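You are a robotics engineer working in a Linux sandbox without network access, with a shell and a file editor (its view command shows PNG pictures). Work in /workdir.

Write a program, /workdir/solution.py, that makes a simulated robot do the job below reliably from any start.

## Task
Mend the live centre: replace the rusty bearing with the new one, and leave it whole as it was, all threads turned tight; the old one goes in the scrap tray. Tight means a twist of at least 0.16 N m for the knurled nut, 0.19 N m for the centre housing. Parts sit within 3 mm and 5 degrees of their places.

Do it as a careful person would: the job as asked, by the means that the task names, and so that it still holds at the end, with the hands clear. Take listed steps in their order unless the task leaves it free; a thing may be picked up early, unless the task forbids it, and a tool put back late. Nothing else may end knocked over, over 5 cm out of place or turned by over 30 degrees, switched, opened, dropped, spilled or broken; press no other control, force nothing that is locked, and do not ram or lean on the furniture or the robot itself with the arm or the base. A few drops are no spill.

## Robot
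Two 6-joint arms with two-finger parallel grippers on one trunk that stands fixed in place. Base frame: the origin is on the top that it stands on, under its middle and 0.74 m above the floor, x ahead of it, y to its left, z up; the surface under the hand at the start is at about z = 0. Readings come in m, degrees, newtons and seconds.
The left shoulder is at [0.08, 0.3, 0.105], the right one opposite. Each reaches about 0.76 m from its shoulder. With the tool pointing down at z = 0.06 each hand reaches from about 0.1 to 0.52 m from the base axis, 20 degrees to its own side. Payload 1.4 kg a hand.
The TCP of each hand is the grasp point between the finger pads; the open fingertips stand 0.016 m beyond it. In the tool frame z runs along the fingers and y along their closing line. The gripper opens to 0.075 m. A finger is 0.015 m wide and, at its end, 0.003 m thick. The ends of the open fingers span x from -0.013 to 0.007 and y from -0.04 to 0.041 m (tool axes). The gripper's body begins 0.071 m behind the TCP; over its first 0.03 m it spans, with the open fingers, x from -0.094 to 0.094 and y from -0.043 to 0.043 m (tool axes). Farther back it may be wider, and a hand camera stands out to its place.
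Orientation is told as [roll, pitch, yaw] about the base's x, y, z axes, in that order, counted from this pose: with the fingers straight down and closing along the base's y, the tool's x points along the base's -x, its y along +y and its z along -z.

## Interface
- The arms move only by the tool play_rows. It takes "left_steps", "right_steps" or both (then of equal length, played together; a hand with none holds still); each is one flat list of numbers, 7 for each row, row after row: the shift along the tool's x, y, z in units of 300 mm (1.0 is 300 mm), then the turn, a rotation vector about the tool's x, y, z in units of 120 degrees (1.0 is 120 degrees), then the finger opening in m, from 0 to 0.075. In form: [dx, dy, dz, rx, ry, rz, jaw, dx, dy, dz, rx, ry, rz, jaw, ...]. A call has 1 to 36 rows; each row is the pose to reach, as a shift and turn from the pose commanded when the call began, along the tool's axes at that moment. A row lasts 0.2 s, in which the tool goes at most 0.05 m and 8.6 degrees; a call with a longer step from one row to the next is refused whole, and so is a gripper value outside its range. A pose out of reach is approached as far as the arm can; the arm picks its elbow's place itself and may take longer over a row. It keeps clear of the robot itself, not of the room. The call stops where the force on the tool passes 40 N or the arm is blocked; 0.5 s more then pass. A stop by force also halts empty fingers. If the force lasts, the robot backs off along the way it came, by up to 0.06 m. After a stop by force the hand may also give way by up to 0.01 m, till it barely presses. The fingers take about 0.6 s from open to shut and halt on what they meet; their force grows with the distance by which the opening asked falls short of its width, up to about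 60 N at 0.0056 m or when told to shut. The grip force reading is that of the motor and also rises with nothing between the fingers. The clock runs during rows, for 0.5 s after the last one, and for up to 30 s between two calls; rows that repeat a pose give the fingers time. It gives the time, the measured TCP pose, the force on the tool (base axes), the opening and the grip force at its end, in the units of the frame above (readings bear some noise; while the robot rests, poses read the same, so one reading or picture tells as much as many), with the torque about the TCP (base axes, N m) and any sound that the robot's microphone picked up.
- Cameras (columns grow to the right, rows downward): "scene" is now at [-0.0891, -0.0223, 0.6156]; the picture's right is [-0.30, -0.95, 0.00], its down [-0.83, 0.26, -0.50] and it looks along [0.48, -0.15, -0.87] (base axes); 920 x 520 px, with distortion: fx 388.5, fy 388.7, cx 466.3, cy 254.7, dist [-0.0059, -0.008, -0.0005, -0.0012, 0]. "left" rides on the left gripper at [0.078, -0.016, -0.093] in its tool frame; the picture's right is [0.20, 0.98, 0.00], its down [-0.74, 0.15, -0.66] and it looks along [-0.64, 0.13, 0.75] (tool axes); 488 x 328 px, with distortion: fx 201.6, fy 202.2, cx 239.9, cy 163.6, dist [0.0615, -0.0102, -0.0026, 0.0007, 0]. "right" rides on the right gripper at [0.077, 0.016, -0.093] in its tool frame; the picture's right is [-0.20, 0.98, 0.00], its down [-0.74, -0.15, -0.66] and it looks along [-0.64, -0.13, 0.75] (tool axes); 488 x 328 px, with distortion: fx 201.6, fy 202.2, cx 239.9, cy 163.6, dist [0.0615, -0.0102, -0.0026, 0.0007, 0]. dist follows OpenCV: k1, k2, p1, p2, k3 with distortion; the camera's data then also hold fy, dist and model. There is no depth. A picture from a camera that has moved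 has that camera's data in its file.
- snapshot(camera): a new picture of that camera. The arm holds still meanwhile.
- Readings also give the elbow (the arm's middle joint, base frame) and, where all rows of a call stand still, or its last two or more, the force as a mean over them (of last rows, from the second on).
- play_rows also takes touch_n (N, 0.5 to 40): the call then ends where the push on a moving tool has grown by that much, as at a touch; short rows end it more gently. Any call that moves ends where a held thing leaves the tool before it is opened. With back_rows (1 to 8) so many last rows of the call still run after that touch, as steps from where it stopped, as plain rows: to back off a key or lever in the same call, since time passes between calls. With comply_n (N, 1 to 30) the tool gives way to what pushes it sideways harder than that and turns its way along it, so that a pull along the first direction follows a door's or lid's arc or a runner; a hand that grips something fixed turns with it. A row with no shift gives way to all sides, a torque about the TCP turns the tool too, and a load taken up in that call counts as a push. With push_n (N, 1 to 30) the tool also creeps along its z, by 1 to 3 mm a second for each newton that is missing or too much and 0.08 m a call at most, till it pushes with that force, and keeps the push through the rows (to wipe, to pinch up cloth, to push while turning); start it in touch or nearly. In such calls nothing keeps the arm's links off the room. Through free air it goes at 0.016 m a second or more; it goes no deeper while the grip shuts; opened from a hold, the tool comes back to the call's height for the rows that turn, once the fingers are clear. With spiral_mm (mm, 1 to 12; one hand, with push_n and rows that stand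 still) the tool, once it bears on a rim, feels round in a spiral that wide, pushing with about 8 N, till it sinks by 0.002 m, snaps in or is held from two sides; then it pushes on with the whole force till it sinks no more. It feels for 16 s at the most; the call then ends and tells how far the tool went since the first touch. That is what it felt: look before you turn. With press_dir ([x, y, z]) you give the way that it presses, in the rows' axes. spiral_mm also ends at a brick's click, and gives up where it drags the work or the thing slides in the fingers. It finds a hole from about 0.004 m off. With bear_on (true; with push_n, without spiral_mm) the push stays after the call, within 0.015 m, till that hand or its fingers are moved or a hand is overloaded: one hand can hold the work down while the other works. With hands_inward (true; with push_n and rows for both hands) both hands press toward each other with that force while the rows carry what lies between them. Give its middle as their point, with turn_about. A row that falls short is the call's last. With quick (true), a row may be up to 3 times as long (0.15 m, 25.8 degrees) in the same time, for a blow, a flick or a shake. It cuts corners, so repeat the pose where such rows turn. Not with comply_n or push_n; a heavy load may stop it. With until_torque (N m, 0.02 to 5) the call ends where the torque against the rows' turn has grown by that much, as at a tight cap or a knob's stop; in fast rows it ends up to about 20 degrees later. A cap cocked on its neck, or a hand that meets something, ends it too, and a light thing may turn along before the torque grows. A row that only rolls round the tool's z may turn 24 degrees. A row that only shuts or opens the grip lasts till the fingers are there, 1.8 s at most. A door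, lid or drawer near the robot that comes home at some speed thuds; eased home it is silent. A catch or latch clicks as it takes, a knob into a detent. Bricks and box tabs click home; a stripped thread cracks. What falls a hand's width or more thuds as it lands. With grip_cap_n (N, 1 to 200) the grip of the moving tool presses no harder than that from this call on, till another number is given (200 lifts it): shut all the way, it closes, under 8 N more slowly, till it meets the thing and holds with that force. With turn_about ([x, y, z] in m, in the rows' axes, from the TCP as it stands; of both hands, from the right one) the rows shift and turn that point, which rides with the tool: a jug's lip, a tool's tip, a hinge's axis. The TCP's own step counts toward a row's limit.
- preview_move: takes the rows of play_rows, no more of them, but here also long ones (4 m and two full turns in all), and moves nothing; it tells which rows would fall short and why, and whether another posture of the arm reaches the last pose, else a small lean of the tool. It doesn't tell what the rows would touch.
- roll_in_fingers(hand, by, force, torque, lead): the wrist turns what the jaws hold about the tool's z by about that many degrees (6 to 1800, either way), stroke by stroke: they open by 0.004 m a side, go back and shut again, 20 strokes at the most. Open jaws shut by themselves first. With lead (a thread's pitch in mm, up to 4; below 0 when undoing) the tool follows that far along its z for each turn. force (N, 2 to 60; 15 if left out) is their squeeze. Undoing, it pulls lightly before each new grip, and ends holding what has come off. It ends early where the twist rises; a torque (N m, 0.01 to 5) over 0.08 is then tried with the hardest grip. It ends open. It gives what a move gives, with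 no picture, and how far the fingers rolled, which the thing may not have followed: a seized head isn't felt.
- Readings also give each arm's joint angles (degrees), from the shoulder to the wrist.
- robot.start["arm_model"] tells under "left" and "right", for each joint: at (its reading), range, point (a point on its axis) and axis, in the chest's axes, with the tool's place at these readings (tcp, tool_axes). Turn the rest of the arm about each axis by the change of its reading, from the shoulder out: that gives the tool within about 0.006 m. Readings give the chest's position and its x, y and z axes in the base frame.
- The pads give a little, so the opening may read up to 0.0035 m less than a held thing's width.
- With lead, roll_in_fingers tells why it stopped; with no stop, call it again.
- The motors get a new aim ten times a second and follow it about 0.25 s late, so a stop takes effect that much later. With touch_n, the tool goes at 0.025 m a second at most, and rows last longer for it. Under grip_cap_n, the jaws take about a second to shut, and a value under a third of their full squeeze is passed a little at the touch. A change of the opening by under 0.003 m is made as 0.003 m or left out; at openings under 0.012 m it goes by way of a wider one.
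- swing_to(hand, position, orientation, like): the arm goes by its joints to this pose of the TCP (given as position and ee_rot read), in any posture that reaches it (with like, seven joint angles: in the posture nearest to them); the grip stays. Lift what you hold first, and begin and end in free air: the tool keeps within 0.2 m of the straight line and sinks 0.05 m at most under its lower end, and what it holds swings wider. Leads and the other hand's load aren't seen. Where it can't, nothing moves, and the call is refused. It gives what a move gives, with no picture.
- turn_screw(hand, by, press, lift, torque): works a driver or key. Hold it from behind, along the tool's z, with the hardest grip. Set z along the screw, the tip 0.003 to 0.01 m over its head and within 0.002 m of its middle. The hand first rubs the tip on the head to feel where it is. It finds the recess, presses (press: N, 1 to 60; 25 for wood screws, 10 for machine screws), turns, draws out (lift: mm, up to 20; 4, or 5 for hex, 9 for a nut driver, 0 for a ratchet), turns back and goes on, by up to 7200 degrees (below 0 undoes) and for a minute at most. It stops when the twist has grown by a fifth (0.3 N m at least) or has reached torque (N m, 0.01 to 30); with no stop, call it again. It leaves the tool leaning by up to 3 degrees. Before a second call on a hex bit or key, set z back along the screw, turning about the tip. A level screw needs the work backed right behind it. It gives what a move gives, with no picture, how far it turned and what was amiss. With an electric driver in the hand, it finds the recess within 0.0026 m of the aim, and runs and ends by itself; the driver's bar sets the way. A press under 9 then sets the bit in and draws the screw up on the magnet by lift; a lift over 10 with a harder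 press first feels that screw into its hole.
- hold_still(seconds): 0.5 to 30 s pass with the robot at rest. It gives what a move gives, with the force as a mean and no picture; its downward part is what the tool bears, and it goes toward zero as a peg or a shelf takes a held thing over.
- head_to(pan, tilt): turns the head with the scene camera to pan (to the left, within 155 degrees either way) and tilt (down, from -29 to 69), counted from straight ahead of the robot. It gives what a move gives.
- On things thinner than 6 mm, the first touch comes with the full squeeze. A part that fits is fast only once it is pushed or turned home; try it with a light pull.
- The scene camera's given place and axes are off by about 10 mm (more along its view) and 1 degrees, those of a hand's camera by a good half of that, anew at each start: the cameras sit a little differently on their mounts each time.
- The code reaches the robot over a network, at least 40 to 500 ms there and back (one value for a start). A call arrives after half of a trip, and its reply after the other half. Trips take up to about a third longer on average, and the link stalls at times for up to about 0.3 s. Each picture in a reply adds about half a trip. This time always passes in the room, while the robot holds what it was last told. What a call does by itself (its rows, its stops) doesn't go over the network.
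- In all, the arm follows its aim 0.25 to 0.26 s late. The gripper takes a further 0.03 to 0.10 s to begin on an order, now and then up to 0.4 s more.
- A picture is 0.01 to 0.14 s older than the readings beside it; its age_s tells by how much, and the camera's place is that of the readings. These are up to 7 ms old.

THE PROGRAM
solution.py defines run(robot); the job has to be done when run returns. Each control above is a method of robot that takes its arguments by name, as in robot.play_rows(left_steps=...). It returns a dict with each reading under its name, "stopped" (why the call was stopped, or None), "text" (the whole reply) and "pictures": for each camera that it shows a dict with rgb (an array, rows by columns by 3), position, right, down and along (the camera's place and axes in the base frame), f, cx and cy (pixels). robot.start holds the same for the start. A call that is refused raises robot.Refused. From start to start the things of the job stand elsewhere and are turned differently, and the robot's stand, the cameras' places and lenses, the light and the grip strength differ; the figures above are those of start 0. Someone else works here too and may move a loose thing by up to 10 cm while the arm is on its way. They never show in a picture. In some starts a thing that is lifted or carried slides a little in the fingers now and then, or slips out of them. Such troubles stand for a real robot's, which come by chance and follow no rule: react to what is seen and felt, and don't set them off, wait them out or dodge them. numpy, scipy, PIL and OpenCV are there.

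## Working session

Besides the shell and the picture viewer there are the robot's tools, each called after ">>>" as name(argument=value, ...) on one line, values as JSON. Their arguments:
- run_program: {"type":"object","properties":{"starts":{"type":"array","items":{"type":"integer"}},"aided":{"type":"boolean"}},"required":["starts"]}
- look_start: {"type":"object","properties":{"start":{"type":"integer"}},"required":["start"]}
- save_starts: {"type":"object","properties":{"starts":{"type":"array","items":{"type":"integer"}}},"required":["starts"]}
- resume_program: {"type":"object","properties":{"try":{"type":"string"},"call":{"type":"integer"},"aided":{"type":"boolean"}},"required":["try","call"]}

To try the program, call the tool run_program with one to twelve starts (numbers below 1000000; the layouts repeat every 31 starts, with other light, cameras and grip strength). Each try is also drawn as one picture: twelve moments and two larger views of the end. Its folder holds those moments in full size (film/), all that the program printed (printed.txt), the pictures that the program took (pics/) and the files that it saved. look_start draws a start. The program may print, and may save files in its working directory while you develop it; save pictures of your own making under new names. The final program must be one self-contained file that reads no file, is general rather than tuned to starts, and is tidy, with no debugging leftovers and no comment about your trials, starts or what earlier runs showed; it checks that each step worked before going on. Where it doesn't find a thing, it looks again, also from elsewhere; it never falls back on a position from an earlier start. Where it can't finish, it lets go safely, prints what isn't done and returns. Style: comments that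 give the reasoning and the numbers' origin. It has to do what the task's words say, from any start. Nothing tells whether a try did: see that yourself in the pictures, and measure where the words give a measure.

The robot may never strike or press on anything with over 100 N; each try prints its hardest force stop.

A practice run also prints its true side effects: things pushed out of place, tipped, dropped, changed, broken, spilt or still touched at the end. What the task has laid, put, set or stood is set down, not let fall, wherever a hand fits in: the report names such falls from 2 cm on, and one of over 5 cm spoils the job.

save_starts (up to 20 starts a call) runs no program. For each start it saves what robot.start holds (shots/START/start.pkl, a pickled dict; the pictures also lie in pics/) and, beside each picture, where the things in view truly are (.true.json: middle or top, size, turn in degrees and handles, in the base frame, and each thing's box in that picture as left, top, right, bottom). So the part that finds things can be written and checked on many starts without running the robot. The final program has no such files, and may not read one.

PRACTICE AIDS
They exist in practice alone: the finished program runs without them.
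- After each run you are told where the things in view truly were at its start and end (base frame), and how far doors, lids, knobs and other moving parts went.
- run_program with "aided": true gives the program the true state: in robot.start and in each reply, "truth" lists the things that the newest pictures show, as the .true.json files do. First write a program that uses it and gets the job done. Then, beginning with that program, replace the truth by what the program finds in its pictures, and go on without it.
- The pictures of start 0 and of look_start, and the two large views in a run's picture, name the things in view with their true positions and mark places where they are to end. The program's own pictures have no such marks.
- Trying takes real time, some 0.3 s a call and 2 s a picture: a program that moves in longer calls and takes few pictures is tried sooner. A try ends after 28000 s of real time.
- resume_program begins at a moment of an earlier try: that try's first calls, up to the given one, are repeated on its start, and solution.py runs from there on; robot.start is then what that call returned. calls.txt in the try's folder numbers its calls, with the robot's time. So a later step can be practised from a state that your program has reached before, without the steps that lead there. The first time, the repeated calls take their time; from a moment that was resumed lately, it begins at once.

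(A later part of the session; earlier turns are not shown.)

```bash
cd /workdir; cat dev/src/a_geometry.py dev/src/b_arm.py
```

```text
"""Mend the live centre: strip it down to the rusty bearing, swap that, and build it up again.

The head camera lays out the table.  One arm does the job, steered by its hand camera: each look
at the fixture corrects the arm's joint offsets, and each loose part is looked at before it is
taken.  Lengths are in m, angles in degrees, unless a comment says otherwise.  A "pose" is
[x, y, z, yaw, tilt] of the TCP; a positive tilt leans the fingers away from the hand camera.
"""
from contextlib import suppress
from dataclasses import dataclass

import cv2
import numpy as np
from scipy.spatial import KDTree
from scipy.spatial.transform import Rotation

UP = np.array([0.0, 0.0, 1.0])
TOOL_DOWN = np.diag([-1.0, 1.0, -1.0])      # the tool's axes where ee_rot reads zero
RANDOM = np.random.default_rng(0)


class Trouble(Exception):
    """A step did not work out."""


class Missed(Trouble):
    """The fingers shut on less than the part."""


# ---------------------------------------------------------------- geometry

def sind(a):
    return np.sin(np.radians(a))


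def cosd(a):
    return np.cos(np.radians(a))


def atand(y, x):
    return np.degrees(np.arctan2(y, x))


def wrap(a):
    return (a + 180) % 360 - 180


def norm(v):
    return np.linalg.norm(v, axis=-1)


def stack(*columns):
    return np.stack(np.broadcast_arrays(*columns), -1).astype(float)


def lattice(*axes):
    """All combinations of the given values, one to a row."""
    return stack(*np.meshgrid(*axes, indexing="ij")).reshape(-1, len(axes))


def about(axis, angle):
    """Rotation matrices about x (0), y (1) or z (2)."""
    i, j = (axis + 1) % 3, (axis + 2) % 3
    R = np.zeros(np.shape(angle) + (3, 3))
    R[..., axis, axis] = 1
    R[..., i, i] = R[..., j, j] = cosd(angle)
    R[..., j, i] = sind(angle)
    R[..., i, j] = -sind(angle)
    return R


def frame(p, R=np.eye(3)):
    M = np.zeros(np.broadcast_shapes(np.shape(p)[:-1], R.shape[:-2]) + (4, 4))
    M[..., :3, :3], M[..., :3, 3], M[..., 3, 3] = R, p, 1
    return M


def inverse(M):
    return np.linalg.inv(M)


def apply(M, points):
    return points @ np.swapaxes(M[..., :3, :3], -1, -2) + M[..., None, :3, 3]


def nudge(x):
    """The frame of a shift and a rotation vector (radians)."""
    return frame(x[..., :3], Rotation.from_rotvec(x[..., 3:]).as_matrix())


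def nudge_of(M):
    return np.concatenate([M[..., :3, 3], Rotation.from_matrix(M[..., :3, :3]).as_rotvec()], -1)


def tool_frame(pose):
    return frame(pose[..., :3], about(2, pose[..., 3]) @ about(1, -pose[..., 4]) @ TOOL_DOWN)


def pose_of(M):
    return np.r_[M[:3, 3], atand(-M[0, 1], M[1, 1]), atand(-M[2, 0], -M[2, 2])]


def moved(pose, by=(0, 0, 0), yaw=0):
    return pose + np.r_[by, yaw, 0]


class Chain:
    """Closed-form kinematics of one arm, from robot.start["arm_model"].

    Joints 2 to 4 bend in the upright plane that joint 1 turns; 5 and 6 cross in the wrist.
    The left arm's angles are mirrored so that one set of formulas serves both.
    """
    REAL = [0, 1, 3, 4, 5, 6]               # the third of the seven readings is no joint
    MIDDLE = np.array([0, 0, 0, 0, 90, 0])

    def __init__(self, model, chest):
        points = np.array(model["point"])[self.REAL] + chest
        axes = np.array(model["axis"])[self.REAL]
        self.sign = np.where([1, 0, 0, 0, 1, 1], axes[0, 2], 1)
        self.limits = np.sort(self.mirror(np.array(model["range"])[self.REAL].T), 0)
        wrist = points[5] + axes[5] * ((points[4] - points[5]) @ axes[5])
        self.base = np.r_[points[0, :2], points[1, 2]]
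        self.out = norm(points[1] - self.base)
        self.links = norm(np.diff([*points[1:4], wrist], axis=0))
        at = self.mirror(np.array(model["at"])[self.REAL])
        forearm = points[3] - points[2]
        self.crook = at[1] + at[2] - atand(norm(forearm[:2]), forearm[2])
        self.hand = np.array(model["tool_axes"]) @ (np.array(model["tcp"]) + chest - wrist)

    def mirror(self, q):
        return (q - self.MIDDLE) * self.sign + self.MIDDLE

    def skeleton(self, q):
        """Shoulder, elbow, end of the forearm and wrist."""
        lean = np.cumsum(q[..., 1:4], -1) - [0, self.crook, 0]
        sums = np.triu(np.ones((4, 4)))[1:] * self.links[:, None]
        r = self.out + sind(lean) @ sums
        return self.base + stack(r * cosd(q[..., :1]), r * sind(q[..., :1]), cosd(lean) @ sums)

    def forward(self, q):
        R = (about(2, q[..., 0]) @ about(1, q[..., 1:4].sum(-1) - 180) @ about(0, 90 - q[..., 4])
             @ about(2, -q[..., 5]) @ TOOL_DOWN)
        return frame(self.skeleton(q)[..., 3, :] + R @ self.hand, R)

    def joints(self, M):
        """The elbow-up angles for these tool frames; a stretched arm where they are too far."""
        upper, fore, last = self.links
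        wrist = M[..., :3, 3] - M[..., :3, :3] @ self.hand - self.base
        turn = atand(wrist[..., 1], wrist[..., 0])
        R = about(2, -turn) @ M[..., :3, :3] @ TOOL_DOWN
        lean = 180 + atand(R[..., 0, 2], R[..., 2, 2])
        r = norm(wrist[..., :2]) - self.out - last * sind(lean)
        z = wrist[..., 2] - last * cosd(lean)
        bend = np.degrees(np.arccos(np.clip((r * r + z * z - upper ** 2 - fore ** 2) / (2 * upper * fore), -1, 1)))
        shoulder = atand(r, z) - atand(fore * sind(bend), upper + fore * cosd(bend))
        return stack(turn, shoulder, bend + self.crook, lean - shoulder - bend - self.crook,
                     90 + np.degrees(np.arcsin(R[..., 1, 2])), -atand(R[..., 1, 0], R[..., 1, 1]))
from a_geometry import *


# ---------------------------------------------------------------- one arm

class Arm:
    """Moves one arm along poses, making up for its soft joints.

    The tool truly is where it would be with `error` added to the model: six joint offsets, a shift
    of the base and two tilts of it.  Each look at the fixture improves that estimate, as in a
    Kalman filter with the mean `steady` and the covariance `doubt`.
    """
    # A joint gives way by its torque over STIFFNESS (N m / rad), and friction leaves it short of
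    # its aim by SHORTFALL (going up, going down).  Both are ratios of aims to readings.
    STIFFNESS = np.array([80, 80, 80, 10, 10, 10.0])
    SHORTFALL = np.array([[0.55, 1.1, 0.9, 1.25, 1.0, 1.05], [-0.55, -1.3, -1.0, -1.15, -1.0, -1.05]])
    PLAY = np.array([0.27, 0.07, 0.03, 0.13, 0.15, 0.15])   # a link trails its motor so far, by the hand camera
    # The usual error and its spread: "2 to 6 degrees" in all, most of it in the light wrist.
    USUAL = np.array([0, 0.4, 0.4, 0, -0.6, 0, 0, 0, 0, -0.2, -0.8])
    SPREAD = np.array([0.6, 0.7, 0.7, 2.6, 1.4, 3.2, 0.03, 0.03, 0.03, 0.35, 0.35])
    DRIFT = np.array([0.15, 0.2, 0.2, 0.35, 0.3, 0.5, 0.0003, 0.0003, 0.0003, 0.02, 0.02])    # from look to look
    SHY = np.array([[1.0], [-1.0]])         # an aim right at a joint's end counts as out of reach
    SPAN = 0.053                            # the opening round the widest ring

    def __init__(self, robot, side):
        self.robot, self.side = robot, side
        self.chain = Chain(robot.start["arm_model"][side], np.array(robot.start["chest position"]))
        self.base = self.chain.base[:2]
        self.error, self.steady, self.doubt, self.calibrated = self.USUAL, self.USUAL, np.diag(self.SPREAD ** 2), False
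        self.trust_middle()
        self.shortfall = self.SHORTFALL.copy()
        self.berth, self.barred = 0.0, []   # more room to its own body, and the poses that taught it
        self.span = self.SPAN               # the opening that its room is reckoned with
        self.whim = 0.0                     # the yaw it prefers, counted from its own line
        self.load = 0.0                     # weight in the fingers, N
        self.held = self.grasp = None       # the part in the fingers, and its frame in the tool's
        self.taken = self.pinch = None      # that frame as it was taken; the opening when it was last seen
        self.at_shaft = False               # what it holds is round the shaft or right over it
        self.camera = self.told_camera = None   # the camera's frame in the tool's: true, and as told
        self.camera_share = 0.0             # how much of the fingers' outline bears that out
        self.table = None                   # the table's colour in that camera
        self.aim, self.adrift = None, True  # the commanded joint angles; whether they are only a guess
        self.read(robot.start)
        self.jaw = min(self.opening, 0.075)

    def read(self, reply):
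        def reading(name):
            return np.array(reply[f"{self.side}_{name}"], float)
        R = Rotation.from_euler("xyz", reading("ee_rot"), degrees=True).as_matrix() @ TOOL_DOWN
        # The angles and the pose are rounded separately, so their mean is finer than either.
        self.take_in((self.chain.mirror(reading("joint angles")[Chain.REAL]) + self.chain.joints(frame(reading("position"), R))) / 2)
        self.opening, self.stopped = float(reading("opening")), reply.get("stopped") or ""

    def take_in(self, motors):
        self.q = motors if self.aim is None else motors - self.PLAY * np.tanh((self.aim - motors) / 0.4)

    def footing(self, error):
        foot = frame(np.r_[self.base, 0])
        return foot @ frame(error[..., 6:9], about(0, error[..., 9]) @ about(1, error[..., 10])) @ inverse(foot)

    def placed(self, readings, error):
        """The tool's true frames at these readings."""
        return self.footing(error) @ self.chain.forward(readings + error[..., :6])

    def trust_middle(self):
        """In the middle of its reach the hand is only "some millimetres" off, so the errors cancel there."""
        middle = np.r_[self.base + [0.34, 0], 0.12, 0, 0]
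        steps = np.r_[np.zeros((1, 11)), np.diag(0.01 * self.SPREAD)]
        off = self.placed(self.chain.joints(tool_frame(middle)), self.steady + steps)[:, :3, 3] - middle[:3]
        slopes = (off[1:] - off[0]).T / (0.01 * self.SPREAD)
        gain = self.doubt @ slopes.T @ np.linalg.inv(slopes @ self.doubt @ slopes.T + 0.003 ** 2 * np.eye(3))
        self.error = self.steady = self.steady + gain @ ([-0.001, 0, 0.002] - off[0])
        self.doubt = self.doubt - gain @ slopes @ self.doubt

    def learn(self, error, before, after):
        """Takes in the error that a look gave, with its covariances before and after the look."""
        gain = self.doubt @ np.linalg.inv(before)
        self.steady, self.doubt = self.steady + gain @ (error - self.steady), self.doubt - gain @ (before - after) @ gain.T
        self.error, self.calibrated = error, True

    @property
    def tool(self):
        return self.placed(self.q, self.error)

    @property
    def pose(self):
        return pose_of(self.tool)

    def bearing_to(self, point):
        return atand(point[..., 1] - self.base[1], point[..., 0] - self.base[0])

    def joints(self, poses):
        """The readings at these poses.  Up high joint 4 runs out, and the tool leans outward as it must."""
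        M = inverse(self.footing(self.error)) @ tool_frame(poses)
        for _ in range(6):
            q = self.chain.joints(M) - self.error[:6]
            excess = np.clip(q[..., 3] - self.chain.limits[1, 3] + 2.5, 0, 25)
            if excess.max() < 0.3:
                break
            M[..., :3, :3] = about(2, q[..., 0]) @ about(1, -excess) @ about(2, -q[..., 0]) @ M[..., :3, :3]
        return q

    def sag(self, q, load):
        z = self.chain.forward(q + np.r_[np.zeros((1, 6)), 0.01 * np.eye(6)])[:, 2, 3]
        return np.degrees(load * (z[1:] - z[0]) / np.radians(0.01) / self.STIFFNESS)

    def play(self, aims, jaws, **options):
        """Sends joint aims as rows; tells whether they ran to their end."""
        M = self.chain.forward(np.r_[[self.aim], aims])
        steps = nudge_of(inverse(M[:-1]) @ M[1:])
        # Quick rows may be 0.15 m and 25.8 degrees long; a row that is split comes out a little longer.
        sizes = np.maximum(norm(steps[:, :3]) / 0.12, norm(steps[:, 3:]) / np.radians(25))
        parts = np.where(sizes < 1, 1, 1.3 * sizes + 1).astype(int)
        aims = np.vstack([np.linspace(a, b, n + 1)[1:] for a, b, n in zip([self.aim, *aims], aims, parts)])
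        jaws = np.repeat(np.broadcast_to(jaws, len(parts)), parts)
        for first in range(0, len(aims), 36):
            some = slice(first, first + 36)
            rows = nudge_of(inverse(self.chain.forward(self.aim)) @ self.chain.forward(aims[some]))
            rows = np.c_[rows[:, :3] / 0.3, rows[:, 3:] / np.radians(120), jaws[some]]
            reply = self.robot.play_rows(**{self.side + "_steps": rows.ravel().tolist()}, quick=True, **options)
            done = not (reply["stopped"] or "as far as the arm can" in reply["text"])
            self.aim, self.jaw = aims[some][-1] if done else None, jaws[some][-1]
            self.read(reply)
            if not done:
                self.load *= "left the tool" not in self.stopped
                if "would meet" in reply["text"]:
                    self.balk(aims[-1])
                return False
        return True

    def balk(self, aim):
        """The robot keeps wider of its own body than was reckoned; such a pose is avoided from now on."""
        self.berth = min(self.berth + 0.003, 0.009)
        self.barred.append(pose_of(self.placed(aim, self.error)))
        if norm(self.pose[:3] - self.barred[-1][:3]) > 0.02:     # an aim leads the hand by up to 1 cm
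            raise Trouble("the arm would meet the robot's own body")

    def anchor(self):
        """Rows count from the commanded pose; this makes it known by commanding the present one."""
        self.aim = np.clip(self.q + self.sag(self.q, self.load), *self.chain.limits + self.SHY)
        M, like = self.chain.forward(self.aim), np.zeros(7)
        like[Chain.REAL] = self.chain.mirror(self.aim)
        angles = Rotation.from_matrix(M[:3, :3] @ TOOL_DOWN).as_euler("xyz", degrees=True)
        try:
            self.read(self.robot.swing_to(hand=self.side, position=M[:3, 3].tolist(),
                                          orientation=angles.tolist(), like=like.tolist()))
            self.adrift = False
        except self.robot.Refused:          # too near its own body: right to a degree until the next move
            self.adrift = True

    def follow(self, poses, **options):
        return self.steer(self.joints(np.array(poses)), **options)

    def steer(self, goals, jaw=None, rest=0, load=None, learn=0.0, **options):
        """One row to a set of angles, and `rest` more at the last; each joint is led by its shortfall."""
        def band(q, weight):                # friction grows with the load on shoulder and elbow
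            return self.shortfall + np.outer([0.4, -0.4], np.abs(self.sag(q, weight)) * [0, 1, 1, 0, 0, 0])
        if self.aim is None or self.adrift:
            self.anchor()
        load = self.load if load is None else load
        lead = np.clip(self.aim - self.q - self.sag(self.q, self.load), *band(self.q, self.load)[::-1])
        last, way, aims = self.q.copy(), np.zeros(6), []
        for q in goals:
            going = np.abs(q - last) > 0.06
            way[going], last[going] = np.sign(q - last)[going], q[going]
            up, down = band(q, load)
            aims.append(q + np.select([way > 0, way < 0], [up, down], lead) + self.sag(q, load))
        self.load = load
        aims = np.clip(aims, *self.chain.limits + self.SHY)
        # The fingers move in rows of their own, which last until they are there.
        rows = [(self.aim, self.jaw)]
        for aim, opening in zip(aims, np.broadcast_to(self.jaw if jaw is None else jaw, len(aims))):
            rows += [(rows[-1][0], opening)] * int(abs(opening - rows[-1][1]) > 1e-4) + [(aim, opening)]
        done = self.play(*map(np.array, zip(*rows[1:], *rows[-1:] * rest)), **options)
        if done and learn:
            for j in np.flatnonzero(way):
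                self.shortfall[int(way[j] < 0), j] += learn * np.clip(goals[-1, j] - self.q[j], -0.8, 0.8)
            self.shortfall = np.clip(self.shortfall, self.SHORTFALL - 1.2, self.SHORTFALL + 1.2)
        return done

    def line(self, pose, step=0.02, **options):
        here = self.pose
        change = pose - here
        change[3] = wrap(change[3])
        n = int(max(norm(change[:3]) / step, norm(change[3:]) / 12)) + 1
        shares = np.r_[np.arange(1, n), [n - 0.25] * (n > 1), n] / n    # a short last row ends gently
        return self.follow(here + shares[:, None] * change, **options)

    def settle(self, pose, within=0.002):
        """Goes to a pose in free air; the joints stick and slip, so it may take a few goes."""
        for _ in range(3):
            if norm(self.pose[:3] - pose[:3]) > within:
                self.line(pose, rest=2, learn=0.3)

    def plumb(self, point, target, beyond):
        """Lowers a point of the tool through a target just below it, to within about 0.6 mm.

        Only the light wrist joints aim, always arriving from the same side.  Then only the shoulder
        moves, which near its own height goes straight down, while friction holds all the others.
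        """
        wrist, shoulder, usual = np.array([0, 0, 0, 1, 1, 0]), np.array([0, 1, 0, 0, 0, 0]), self.shortfall.copy()
        for tries_left in range(5, -1, -1):
            at = apply(self.placed(self.q + np.r_[np.zeros((1, 6)), 0.01 * np.eye(6)], self.error), point[None])[:, 0]
            slopes = (at[1:] - at[0]).T / 0.01
            turn = np.linalg.pinv(slopes * (wrist + shoulder)) @ (target - at[0])
            say("  plumb miss", (slopes @ (turn * wrist) * 1000)[:2], "over", round((at[0, 2] - target[2]) * 1000, 1))  #DEV
            if norm(slopes @ (turn * wrist)) < 0.0006 or not tries_left:
                break
            self.steer(self.q + wrist * (turn.clip(-2.5, 2.5) - [[1.5], [1.5], [0.4], [0]]), rest=1, learn=0.7)
        check_held(self)  #DEV
        self.steer(self.q + shoulder * (turn - beyond / slopes[2, 1]) * np.linspace(0, 1, 5)[1:, None], rest=1)
        self.shortfall = usual

    def touch_down(self, pose, beyond=0.014):
        """Lowers to a pose and on until something bears the hand; gives the height over the pose."""
        for depth in np.arange(0.005, beyond, 0.004):
            self.line(moved(pose, -depth * UP), step=0.008, rest=1)
            over = self.pose[2] - pose[2]
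            if over + depth > 0.003:        # in free air the hand ends within 2 mm of its aim
                break
        say(f"  touch: over {over*1000:.1f} depth {depth*1000:.0f} side {(self.pose-pose)[:2]*1000}")  #DEV
        return over

    def grip(self, jaw, **options):
        """Stops pushing, then moves the fingers."""
        self.follow([self.pose] * 2, jaw=[self.jaw, jaw], **options)

    def shut_on(self, part, force):
        self.grip(0.0, grip_cap_n=force)
        if not self.has(part):
            raise (Missed if self.opening < part.width else Trouble)(f"the fingers shut to {self.opening * 1000:.0f} mm, which is not its width")

    def has(self, part, slid=False):
        """The pads give by about 1 mm; a tapered part gets narrower as it slides out."""
        return self.jaw == 0 and -0.002 - slid * part.taper < self.opening + 0.001 - part.width < 0.002

    @property
    def held_at(self):
        return (self.tool @ self.grasp)[:3, 3]
```

```bash
cd /workdir; cat dev/src/c_space.py dev/src/d_vision.py
```

```text
from b_arm import *


# ---------------------------------------------------------------- keeping clear

# Balls [x, y, z, radius] in the tool frame that cover the half-open fingers with their long heels,
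# the gripper's body, the camera on its rod and the wrist (from the cameras' pictures of the hand).
# This is the right hand; the left one is its mirror image.
HAND = np.array([[x, side * y, z, r] for x, y, z, r in [
    (-0.002, 0.026, 0.010, 0.006), (-0.010, 0.026, -0.010, 0.015), (-0.036, 0.032, -0.038, 0.020),
    (-0.008, 0.038, -0.052, 0.020), (-0.072, 0.035, -0.056, 0.021), (-0.068, 0.016, -0.088, 0.027),
    (-0.016, 0.018, -0.080, 0.026)] for side in (-1, 1)]
    + [[-0.044, 0, -0.125, 0.032], [-0.044, 0, -0.170, 0.036], [0.086, 0.016, -0.103, 0.018], [0.04, 0.008, -0.112, 0.012]])
BULKY = np.flatnonzero(HAND[:, 2] < -0.05)  # the balls that must also stay off the table
ALONG_LINKS = np.maximum(0, 1 - np.abs(np.arange(0.5, 2.1, 0.25)[:, None] - np.arange(4)))
AMPLE = 0.03                                # more room than this is not sought


def block(at, half=(0, 0), radius=0.0, top=0.0, yaw=0.0, lean=0.0, bottom=-1.0):
    """An obstacle: an upright box with rounded sides, whose front (-y) may lean back."""
    return np.array([at[0], at[1], yaw, *half, radius, bottom, top, lean])


# The robot's fixed parts.  The mast leans back over its round base; a foot blocks up to its pedestal's top.
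MAST = [block((0, 0), radius=0.05, top=0.051), block((-0.054, 0), (0, 0.088), 0.028, 0.8, 90, 21.5)]
FOOT, FOOT_TOP = (0.035, 0.100), 0.058
# The robot keeps wider of itself than the balls would.  To about 5 mm, preview_move keeps these corners
# of the shut fingers, the gripper and the camera out of the shapes in self_clearance.
CORNERS = np.array([[x, side * y, z] for side in (-1, 1) for x, y, z in [
    (15, 5, -5), (0, 16, -5), (-54, 15, -11), (9, 21, -35), (-29, 23, -35), (9, 31, -61), (-32, 35, -61), (-91, 38, -61)]]
    + [[-103, 32, -66], [-110, -18, -80], [0, 47, -75], [0, -47, -75], [110, 13, -134], [95, 38, -119], [88, 4, -110]]) / 1000


def distances(points, blocks):
    """From each point (last axis but one) to each block (last axis)."""
    x, y, yaw, half_x, half_y, radius, bottom, top, lean = np.array(blocks, np.float32).T
    points = points.astype(np.float32)
    dx, dy, z = points[..., :1] - x, points[..., 1:2] - y, points[..., 2:]
    u, v = np.abs(dx * cosd(yaw) + dy * sind(yaw)) - half_x, dy * cosd(yaw) - dx * sind(yaw)
    v = np.maximum(v - half_y, z * sind(lean) - (v + half_y) * cosd(lean))
    beside = np.hypot(np.maximum(u, 0), np.maximum(v, 0)) - radius
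    return np.hypot(np.maximum(beside, 0), np.maximum(np.maximum(z - top, bottom - z), 0))


def spread(arm, points, fingers, by):
    """This arm's own set of points of the right hand, with the first ones moved apart by so much."""
    points = points.copy()
    points[:fingers, 1] += np.sign(points[:fingers, 1]) * by / 2
    points[:, 1] *= -np.sign(arm.base[1])
    return points


def self_clearance(arm, q):
    """The hand's room to the mast, the feet, the shoulders and its own upper arm."""
    corners, bones = apply(arm.chain.forward(q), spread(arm, CORNERS, 16, arm.span)), arm.chain.skeleton(q)
    off, upper = corners - bones[..., :1, :], bones[..., 1:2, :] - bones[..., :1, :]
    along = np.clip((off * upper).sum(-1, keepdims=True) / arm.chain.links[0] ** 2, 0, 1)
    from_foot = stack(corners[..., 0], np.abs(corners[..., 1]), corners[..., 2]) - np.r_[np.abs(arm.base), 0]
    beyond = np.abs(from_foot) - [*FOOT, 0.076]
    return np.minimum.reduce([norm(beyond.clip(min=0)) + beyond.max(-1).clip(max=0) - 0.001, norm(from_foot - 0.099 * UP) - 0.064,
                              norm(off - along * upper) - 0.045, distances(corners, MAST).min(-1)]).min(-1) - arm.berth


def body(arm, q):
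    """The centres and radii of the balls that cover the arm and what it holds."""
    balls = spread(arm, HAND, 10, arm.span - arm.SPAN)
    if arm.held:
        balls = np.vstack([balls, np.c_[apply(arm.grasp, arm.held.balls[:, :3]), arm.held.balls[:, 3]]])
    bones = arm.chain.skeleton(q)
    # The motor of joint 5 stands out from the wrist, square to the last link.
    motor = bones[..., 3, :] + 0.85 * np.cross(bones[..., 3, :] - bones[..., 2, :], about(2, q[..., 0])[..., 1])
    centres = np.concatenate([apply(arm.chain.forward(q), balls[:, :3]), ALONG_LINKS @ bones, motor[..., None, :]], -2)
    return centres, np.r_[balls[:, 3], [0.04] * (len(ALONG_LINKS) + 1)]


def clearance(arm, poses, blocks, give=90):
    """The least room round the arm at each pose; -1 if out of reach or leaning by `give` to reach."""
    readings = arm.joints(poses)
    tool = arm.placed(readings, arm.error)
    q = arm.chain.joints(tool)
    centres, radii = body(arm, q)
    room = (distances(centres, blocks).min(-1) - radii).min(-1)
    over_table = (centres[..., 2] - radii)[..., BULKY].min(-1)
    able = ((readings > arm.chain.limits[0] + 1.8) & (readings < arm.chain.limits[1] - 1.8)).all(-1)
    able &= readings[..., 2] > arm.chain.crook + 15     # a straight elbow cannot place the hand
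    able &= (tool * tool_frame(poses))[..., :3, 2].sum(-1) > cosd(give)
    # The robot refuses by its readings, but bumps where it truly is.
    return np.where(able, np.minimum.reduce([room, over_table, self_clearance(arm, readings), self_clearance(arm, q)]), -1)


def placing(point, in_tool, yaw, tilt):
    """The poses that put a point of the tool frame at a point of the world."""
    R = tool_frame(stack(0, 0, 0, yaw, tilt))[..., :3, :3]
    return stack(*np.moveaxis(point - (R @ in_tool[..., None])[..., 0], -1, 0), yaw, tilt)


def stances(arm, points, in_tool, blocks, tilts=(0,), yaws=np.arange(-110, 111, 5), give=3, tilted=0, face=None):
    """For each set of points (last axes: n by 3), the best [yaw, tilt] to visit them, and its room.

    At each point the hand may be `tilted` by so much more.  Given the normal of a `face` at the
    first point, the camera should have a good view of it from the last.
    """
    yaw, tilt = lattice(yaws, tilts).T
    absolute = arm.bearing_to(points[..., :1, :]) + yaw
    poses = placing(points[..., None, :, :], in_tool, absolute[..., None], tilt[:, None] + tilted)
    room = clearance(arm, poses, blocks, give).min(-1)
    # With room enough, an upright hand in line with the arm is the most exact.
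    score = np.minimum(room, AMPLE) + 2 * np.minimum(room, 0.01) - 4e-5 * np.abs(yaw - arm.whim) - 4e-4 * np.abs(tilt - tilts[0])
    if face is not None:
        rays = apply(tool_frame(poses[:, -1]), HAND[-2:-1, :3])[:, 0] - points[0]
        score += distances(points[0] + rays * np.linspace(0.25, 0.9, 6)[:, None, None], blocks).min((0, -1)).clip(max=0.018)
        score += 0.04 * np.abs(rays @ face / norm(rays)).clip(max=0.65)
    for bad in arm.barred:
        score -= 0.02 * ((norm(poses[..., :3] - bad[:3]) < 0.04) & (norm(wrap(poses[..., 3:] - bad[3:]) * [1, 2.5]) < 22)).any(-1)
    best = np.argmax(score, -1)[..., None]
    return stack(*(np.take_along_axis(np.broadcast_to(v, room.shape), best, -1)[..., 0] for v in (absolute, tilt, room)))


def route(arm, goal, blocks, pace=1.0, keep_tilt=False):
    """Rows of poses from here to the goal by way of two corners, found by random search."""
    ahead = arm.chain.limits[:, 0].mean()

    def polar(pose):
        bearing = wrap(arm.bearing_to(pose) - ahead) + ahead
        return np.array([bearing, norm(pose[:2] - arm.base), pose[2], wrap(pose[3] - bearing), pose[4]])

    def paths(corners, n):
        knots = np.concatenate([np.broadcast_to(ends[:1], (len(corners), 1, 5)), corners,
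                                np.broadcast_to(ends[1:], (len(corners), 1, 5))], 1)
        weights = np.maximum(0, 1 - np.abs(np.linspace(0, 3, 3 * n + 1)[:, None] - np.arange(4)))
        bearing, r, z, yaw, tilt = np.moveaxis(weights @ knots, -1, 0)
        poses = stack(arm.base[0] + r * cosd(bearing), arm.base[1] + r * sind(bearing), z, yaw + bearing, tilt)
        room = clearance(arm, poses, blocks, 4 if keep_tilt else 90)
        steps = np.diff(poses, axis=1)
        # A row goes 0.055 m or 16 degrees in the open, less where it is tight.
        slow = np.clip(AMPLE / np.maximum(room[:, 1:], 1e-4), 1, 2.5)
        return poses, room, np.maximum(norm(steps[..., :3]) / 0.055, norm(steps[..., 3:]) / 16) * slow

    ends = np.array([polar(arm.pose), polar(goal)])
    best = np.linspace(*ends, 4)[1:3]
    spread = np.array([12, 0.05, 0.04, 30, 0 if keep_tilt else 8])
    tries = np.array([best] + [np.c_[ends[:, :2], np.maximum(ends[:, 2], z), ends[:, 3:]] for z in np.arange(0.06, 0.36, 0.03)])
    for scale in (1, 1.5, 0.6, 0.3, 2, 1, 0.5, 0.25):
        poses, room, rows = paths(tries, 10)
        floor = np.minimum(poses[:, 0, 2], poses[:, -1, 2])[:, None].clip(max=0.05)
        lack = np.maximum(1 - room / AMPLE, 0).clip(max=3) + 50 * np.maximum(floor - poses[..., 2], 0)
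        k = np.argmin(rows.sum(1) + (3 * lack[:, 1:] ** 2 * (rows + 0.1)).sum(1))
        best, least = tries[k], min(room[k, 0], room[k, -1], AMPLE)
        if room[k].min() > least - 0.002 and (k == 0 or scale < 1) or room[k].min() > least / 2 and scale < 0.5:
            break
        tries = best + RANDOM.normal(size=(120, 2, 5)) * spread * scale
        tries[0] = best
    poses, room, rows = (v[0] for v in paths(best[None], 30))
    if room.min() < min(room[0], room[-1], 0.002) - 0.002 or room[-1] < -0.5:
        raise Trouble("there is no clear way for the arm")
    clock = np.r_[0, np.cumsum(rows + 1e-6)] / pace
    n = int(clock[-1]) + 2
    speed = np.minimum(np.minimum(np.arange(n) + 1, n - np.arange(n) - 0.3), 2)     # eased at both ends
    return stack(*(np.interp(np.cumsum(speed) / speed.sum() * clock[-1], clock, column) for column in poses.T))
from c_space import *


# ---------------------------------------------------------------- seeing

# What an outline point expects: any change, a darker or a lighter inside, bare table outside,
# or the thing's own hue inside.
ANY, DARK, LIGHT, TABLE, HUE = 0, 1, -1, 2, 3
# A tint is the log of a colour over the table's, as lightness, red against blue, and green.
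# Taken so, it is the same under every light and colour cast.
TINT_AXES = np.array([[1 / 3, 1 / 3, 1 / 3], [1, 0, -1], [-0.5, 1, -0.5]], np.float32)


def likeness(tints, tint, slack):
    return np.exp(-0.5 * (((tints - np.float32(tint)) / np.float32(slack)) ** 2).sum(-1))


class View:
    """A picture with the frame of its camera."""

    def __init__(self, picture):
        axes, _, turn = np.linalg.svd(np.array([picture[k] for k in ("right", "down", "along")], float).T)
        self.frame = frame(np.array(picture["position"], float), axes @ turn)
        self.focal = np.array([picture["f"], picture.get("fy", picture["f"])])
        self.centre = np.array([picture["cx"], picture["cy"]])
        self.lens = picture.get("dist", [0] * 5)
        self.rgb = cv2.GaussianBlur(picture["rgb"].astype(np.float32), (0, 0), 0.6)
        self.tints = np.log(cv2.GaussianBlur(self.rgb, (0, 0), 0.6) + 8) @ TINT_AXES.T
        self.layers = np.dstack([self.tints, np.zeros_like(self.tints[..., 0])])    # fourth: is it table?
        self.open = np.ones(self.rgb.shape[:2], np.float32)                         # 0 behind the hand

    @property
    def gap(self):
        """How many pixels beside a ring's edge its colours are taken; from the head's height it shows smaller."""
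        return 1.5 if self.frame[2, 3] > 0.5 else 2.5

    def pixels(self, points):
        """Where points of the camera's frame show."""
        depth = np.maximum(points[..., 2], 1e-3)
        x, y = points[..., 0] / depth, points[..., 1] / depth
        k1, k2, p1, p2, k3 = self.lens
        r = np.minimum(x * x + y * y, 3)
        gain = 1 + r * (k1 + r * (k2 + r * k3))
        return stack(x * gain + 2 * p1 * x * y + p2 * (r + 2 * x * x),
                     y * gain + 2 * p2 * x * y + p1 * (r + 2 * y * y)) * self.focal + self.centre

    def project(self, points):
        return self.pixels(apply(inverse(self.frame), points))

    def sample(self, image, pixels):
        flat = pixels.reshape(-1, 2).astype(np.float32)
        rows = np.resize(flat, (len(flat) // 1000 + 1, 1000, 2))    # remap wants a picture's shape
        values = cv2.remap(image, rows, None, cv2.INTER_LINEAR, borderMode=cv2.BORDER_CONSTANT)
        return values.reshape(-1, *image.shape[2:])[:len(flat)].reshape(pixels.shape[:-1] + image.shape[2:])

    def shows(self, pixels):
        return self.sample(cv2.erode(self.open, np.ones((5, 5)), borderValue=0), pixels) > 0.5

    def hide(self, points):
        """Marks the hull of these points of the camera's frame as hidden."""
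        cv2.fillConvexPoly(self.open, cv2.convexHull(self.pixels(points).clip(-4e3, 4e3).astype(np.int32)), 0)

    def learn_table(self, points, usual=None):
        """Takes the table's colour from points of which most lie on it; too few leave the usual one."""
        pixels = self.project(points)
        pixels = pixels[self.shows(pixels)][:150]
        self.table = np.median(self.sample(self.tints, pixels), 0) if len(pixels) > 15 or usual is None else usual
        self.layers[..., :3] = self.tints - self.table
        self.layers[..., 3] = likeness(self.layers[..., :3], (-0.15, -0.01, 0), (0.55, 0.10, 0.055))

    def outline(self, placed, edges):
        """The pixels of outline points and their outward normals in the picture."""
        at, along, out = (self.pixels(apply(placed, edges[:, :3] + 1e-4 * step))
                          for step in (0, edges[:, 3:6], edges[:, 6:9]))
        normal = (along - at)[..., ::-1] * [1, -1]
        normal *= (np.sign(((out - at) * normal).sum(-1)) / (norm(normal) + 1e-12))[..., None]
        return at, normal

    def nearest_edges(self, at, normal, kind, hue, reach):
        """How many pixels along each normal the best edge lies, and how strong it is."""
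        t = np.arange(-reach - 1, reach + 1.01, 0.5)
        line, beside = at[:, None] + normal[:, None] * t[:, None], (normal[:, ::-1] * [1, -1])[:, None]
        profile = sum(self.sample(self.rgb, line + k * beside) for k in (-1, 0, 1)) / 3
        slope, t, kind = profile[:, 2:] - profile[:, :-2], t[2:-2], kind[:, None]
        rise = np.select([np.abs(kind) == 1, kind == HUE], [kind * slope.mean(-1), -slope @ (hue @ TINT_AXES)], np.sqrt((slope ** 2).mean(-1)))
        before, peak, after = rise[:, :-2], rise[:, 1:-1], rise[:, 2:]
        merit = np.sqrt(np.maximum(peak, 0)) * np.exp(-(t / reach) ** 2) * (peak >= before) * (peak > after)
        best = np.arange(len(at)), merit.argmax(1)
        shift = t[best[1]] + 0.25 * (before - after)[best] / np.minimum((before - 2 * peak + after)[best], -1e-6)
        found = (merit[best] > 0) & (peak[best] > 2.5)                  # grain stays below 2.5 grey levels
        return np.where(found, shift, 0), np.where(found, peak[best], 0)


def straight(a, b, out, n, kind, margin=0.08):
    """Outline points, as rows of place, direction, outward direction and kind."""
    a, b = np.array(a, float), np.array(b, float)
    return np.c_[a + (b - a) * np.linspace(margin, 1 - margin, n)[:, None], np.tile([*(b - a) / norm(b - a), *out, kind], (n, 1))]


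def circle(radius, z, n, first=0, last=None):
    angles = np.linspace(first, first + 360 - 360 / n if last is None else last, n)
    return stack(radius * cosd(angles), radius * sind(angles), z)


def arc(radius, z, first, last, n, kind, out=(1, 0)):
    radial = circle(1, 0, n, first, last)
    return np.c_[radial * radius + z * UP, np.cross(UP, radial), radial * out[0] + UP * out[1], np.full(n, kind)]


def flanks(eye, radius, bottom, top, n, kind):
    angle = np.degrees(np.arccos(radius / max(norm(eye[:2]), radius)))
    return np.vstack([straight(e * radius + UP * bottom, e * radius + UP * top, e, n, kind)
                      for e in circle(1, 0, 2, -angle, angle)])


def box_outline(eye, half, top, bottom, n, kind):
    """Against its ground a box shows the lower edges of its near sides and the upper of the others."""
    sides = []
    for k, out in enumerate(circle(1, 0, 4)):
        middle = out * half[k % 2] + UP * (bottom if eye @ out > half[k % 2] else top)
        along = np.cross(UP, out) * half[1 - k % 2]
        sides.append(straight(middle - along, middle + along, out, n, kind))
    return np.vstack(sides)


def unhidden(edges, eye, blocks):
    rays = edges[:, None, :3] + (eye - edges[:, None, :3]) * np.linspace(0.02, 0.6, 30)[:, None]
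    return edges[distances(rays, blocks).min((1, 2)) > 0]


@dataclass
class Shape:
    """How a thing looks: its outline as seen from an eye point, and spots of a known tint."""
    outline: callable
    spots: np.ndarray = None
    tint: tuple = (0, 0, 0)
    slack: tuple = (0.5, 0.3, 0.15)
    round: bool = False

    @property
    def hue(self):
        return np.r_[0, self.tint[1:]] / max(norm(self.tint[1:]), 1e-6)

    def facing(self, placed):
        """A round thing's frame is turned so that its x points to the camera."""
        if not self.round:
            return placed
        eye = -(placed[..., None, :3, 3] @ placed[..., :3, :3])[..., 0, :]
        return placed @ frame(np.zeros(3), about(2, atand(eye[..., 1], eye[..., 0])))


@dataclass
class Match:
    values: np.ndarray
    doubt: np.ndarray
    outline: float                          # the share of the outline that lies on an edge
    contrast: float                         # 1 if all of it parts the colours that it should
    colour: float                           # 1 if all spots have the right tint

    def __str__(self):  #DEV
        return f"[{self.merit:.2f}: o{self.outline:.2f} c{self.contrast:.2f} t{self.colour:.2f}] {np.round(self.values, 4).tolist()}"  #DEV
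  #DEV
    @property
    def merit(self):
        return min(self.outline, 1.5 * self.contrast, 2 * self.colour)


def colour_score(view, shape, placed):
    if shape.spots is None:
        return np.ones(placed.shape[:-2])
    pixels = view.pixels(apply(placed, shape.spots))
    shown = view.shows(pixels)
    like = likeness(view.sample(view.layers, pixels)[..., :3], shape.tint, shape.slack)
    return (like * shown).sum(-1) / np.maximum(shown.sum(-1), len(shape.spots) / 2)


def contrast_score(view, shape, edges, placed, gap):
    at, normal = view.outline(placed, edges)
    step = view.sample(view.layers, at + gap * normal) - view.sample(view.layers, at - gap * normal)
    kind, shown = edges[:, 9], view.shows(at)
    score = np.select([kind == TABLE, kind == ANY, kind == HUE],
                      [step[..., 3] / 0.8, norm(step[..., :3]) / 0.5, -step[..., :3] @ shape.hue / (0.55 * norm(shape.tint[1:]) + 1e-6)],
                      kind * step[..., 0] / 0.5)
    return (score.clip(-1, 1) * shown).sum(-1) / np.maximum(shown.sum(-1), len(edges) / 2)


def match(view, shape, place, guess, doubt, gap=3.0, tries=600):
    """Fits a shape to the picture; place(values) gives its frames in the camera's.

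    A random search within the doubt (a covariance, or deviations) finds it to a pixel or two;
    least squares on the nearest edges, weighed against the guess, then settles it.
    """
    doubt = np.diag(np.square(doubt)) if np.ndim(doubt) == 1 else doubt
    values, trust, root = np.array(guess, float), np.linalg.inv(doubt), np.linalg.cholesky(doubt)

    def edges_at(values):
        return shape.outline(inverse(shape.facing(place(values)))[:3, 3])

    for scale, share in ((1.3, 1), (0.5, 0.8), (0.2, 0.6)):
        some = values + scale * RANDOM.normal(size=(int(tries * share ** 2), len(values))) @ root.T
        some[0] = values
        placed = shape.facing(place(some))
        score = contrast_score(view, shape, edges_at(values), placed, max(gap * share, 1.3)) + 0.5 * colour_score(view, shape, placed)
        values = some[np.argmax(score - 0.006 * ((some - guess) @ trust * (some - guess)).sum(1))]
    for reach in (gap + 0.5, gap, 2, 1.5, 1.5):
        edges = edges_at(values)
        at, normal = view.outline(shape.facing(place(values)), edges)
        shown = view.shows(at)
        shift, strength = view.nearest_edges(at, normal, edges[:, 9], shape.hue, reach)
        # Neighbours err alike, so an outline counts as 40 points good to half a pixel.
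        weight = shown * np.minimum(strength / 10, 1) / (1 + (shift / (0.25 * reach + 0.1)) ** 2) * 40 / len(edges) / 0.25
        steps = 1e-3 * np.sqrt(np.diag(doubt))
        shifted = view.pixels(apply(shape.facing(place(values + np.diag(steps))), edges[:, :3]))
        slopes = ((shifted - at) * normal).sum(-1) / steps[:, None]
        after = np.linalg.inv(slopes * weight @ slopes.T + trust)
        values = values + after @ (slopes * weight @ shift - trust @ (values - guess))
    placed, on_edge = shape.facing(place(values)), (np.abs(shift) < 0.8) & (strength > 0) & shown
    view.drawn = getattr(view, "drawn", []) + [(at[shown], on_edge[shown])]  #DEV
    return Match(values, after, on_edge.sum() / max(shown.sum(), len(edges) / 2),
                 float(contrast_score(view, shape, edges, placed, gap)), float(colour_score(view, shape, placed)))


def standing(view):
    """place() for things that stand upright at [x, y, z, yaw]."""
    return lambda v: inverse(view.frame) @ frame(v[..., :3], about(2, v[..., 3]))


def sweep(view, shape, places, doubt, gap=2.0, keep=3):
    """The best match among many [x, y, z, yaw]; they are sifted by colour, then by outline."""
    place, edges = standing(view), shape.outline(np.array([0.2 * shape.round, 0, 0.5]))
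    ground = edges[edges[:, 9] == TABLE][::3]
    ground = ground[:, :3] + (0.006 + 1.5 * doubt[0]) * ground[:, 6:9] if len(ground) else shape.spots * [2.3, 2.3, 0]

    def sift(some):
        placed = shape.facing(place(some))
        return colour_score(view, shape, placed) * view.sample(view.layers[..., 3], view.pixels(apply(placed, ground))).mean(-1)

    colour = np.concatenate([sift(some) for some in np.array_split(places, len(places) // 20000 + 1)])
    order = np.argsort(-colour)[:2000]
    places = places[order]
    score = contrast_score(view, shape, edges, shape.facing(place(places)), gap + 0.5) + colour[order]
    matches = []
    for _ in range(keep):
        best = places[np.argmax(score)]
        matches.append(match(view, shape, place, best, doubt, gap, tries=300))
        score[norm(places[:, :2] - best[:2]) < 0.02] = -9
    return max(matches, key=lambda m: m.outline + m.contrast + 2 * m.colour)
```

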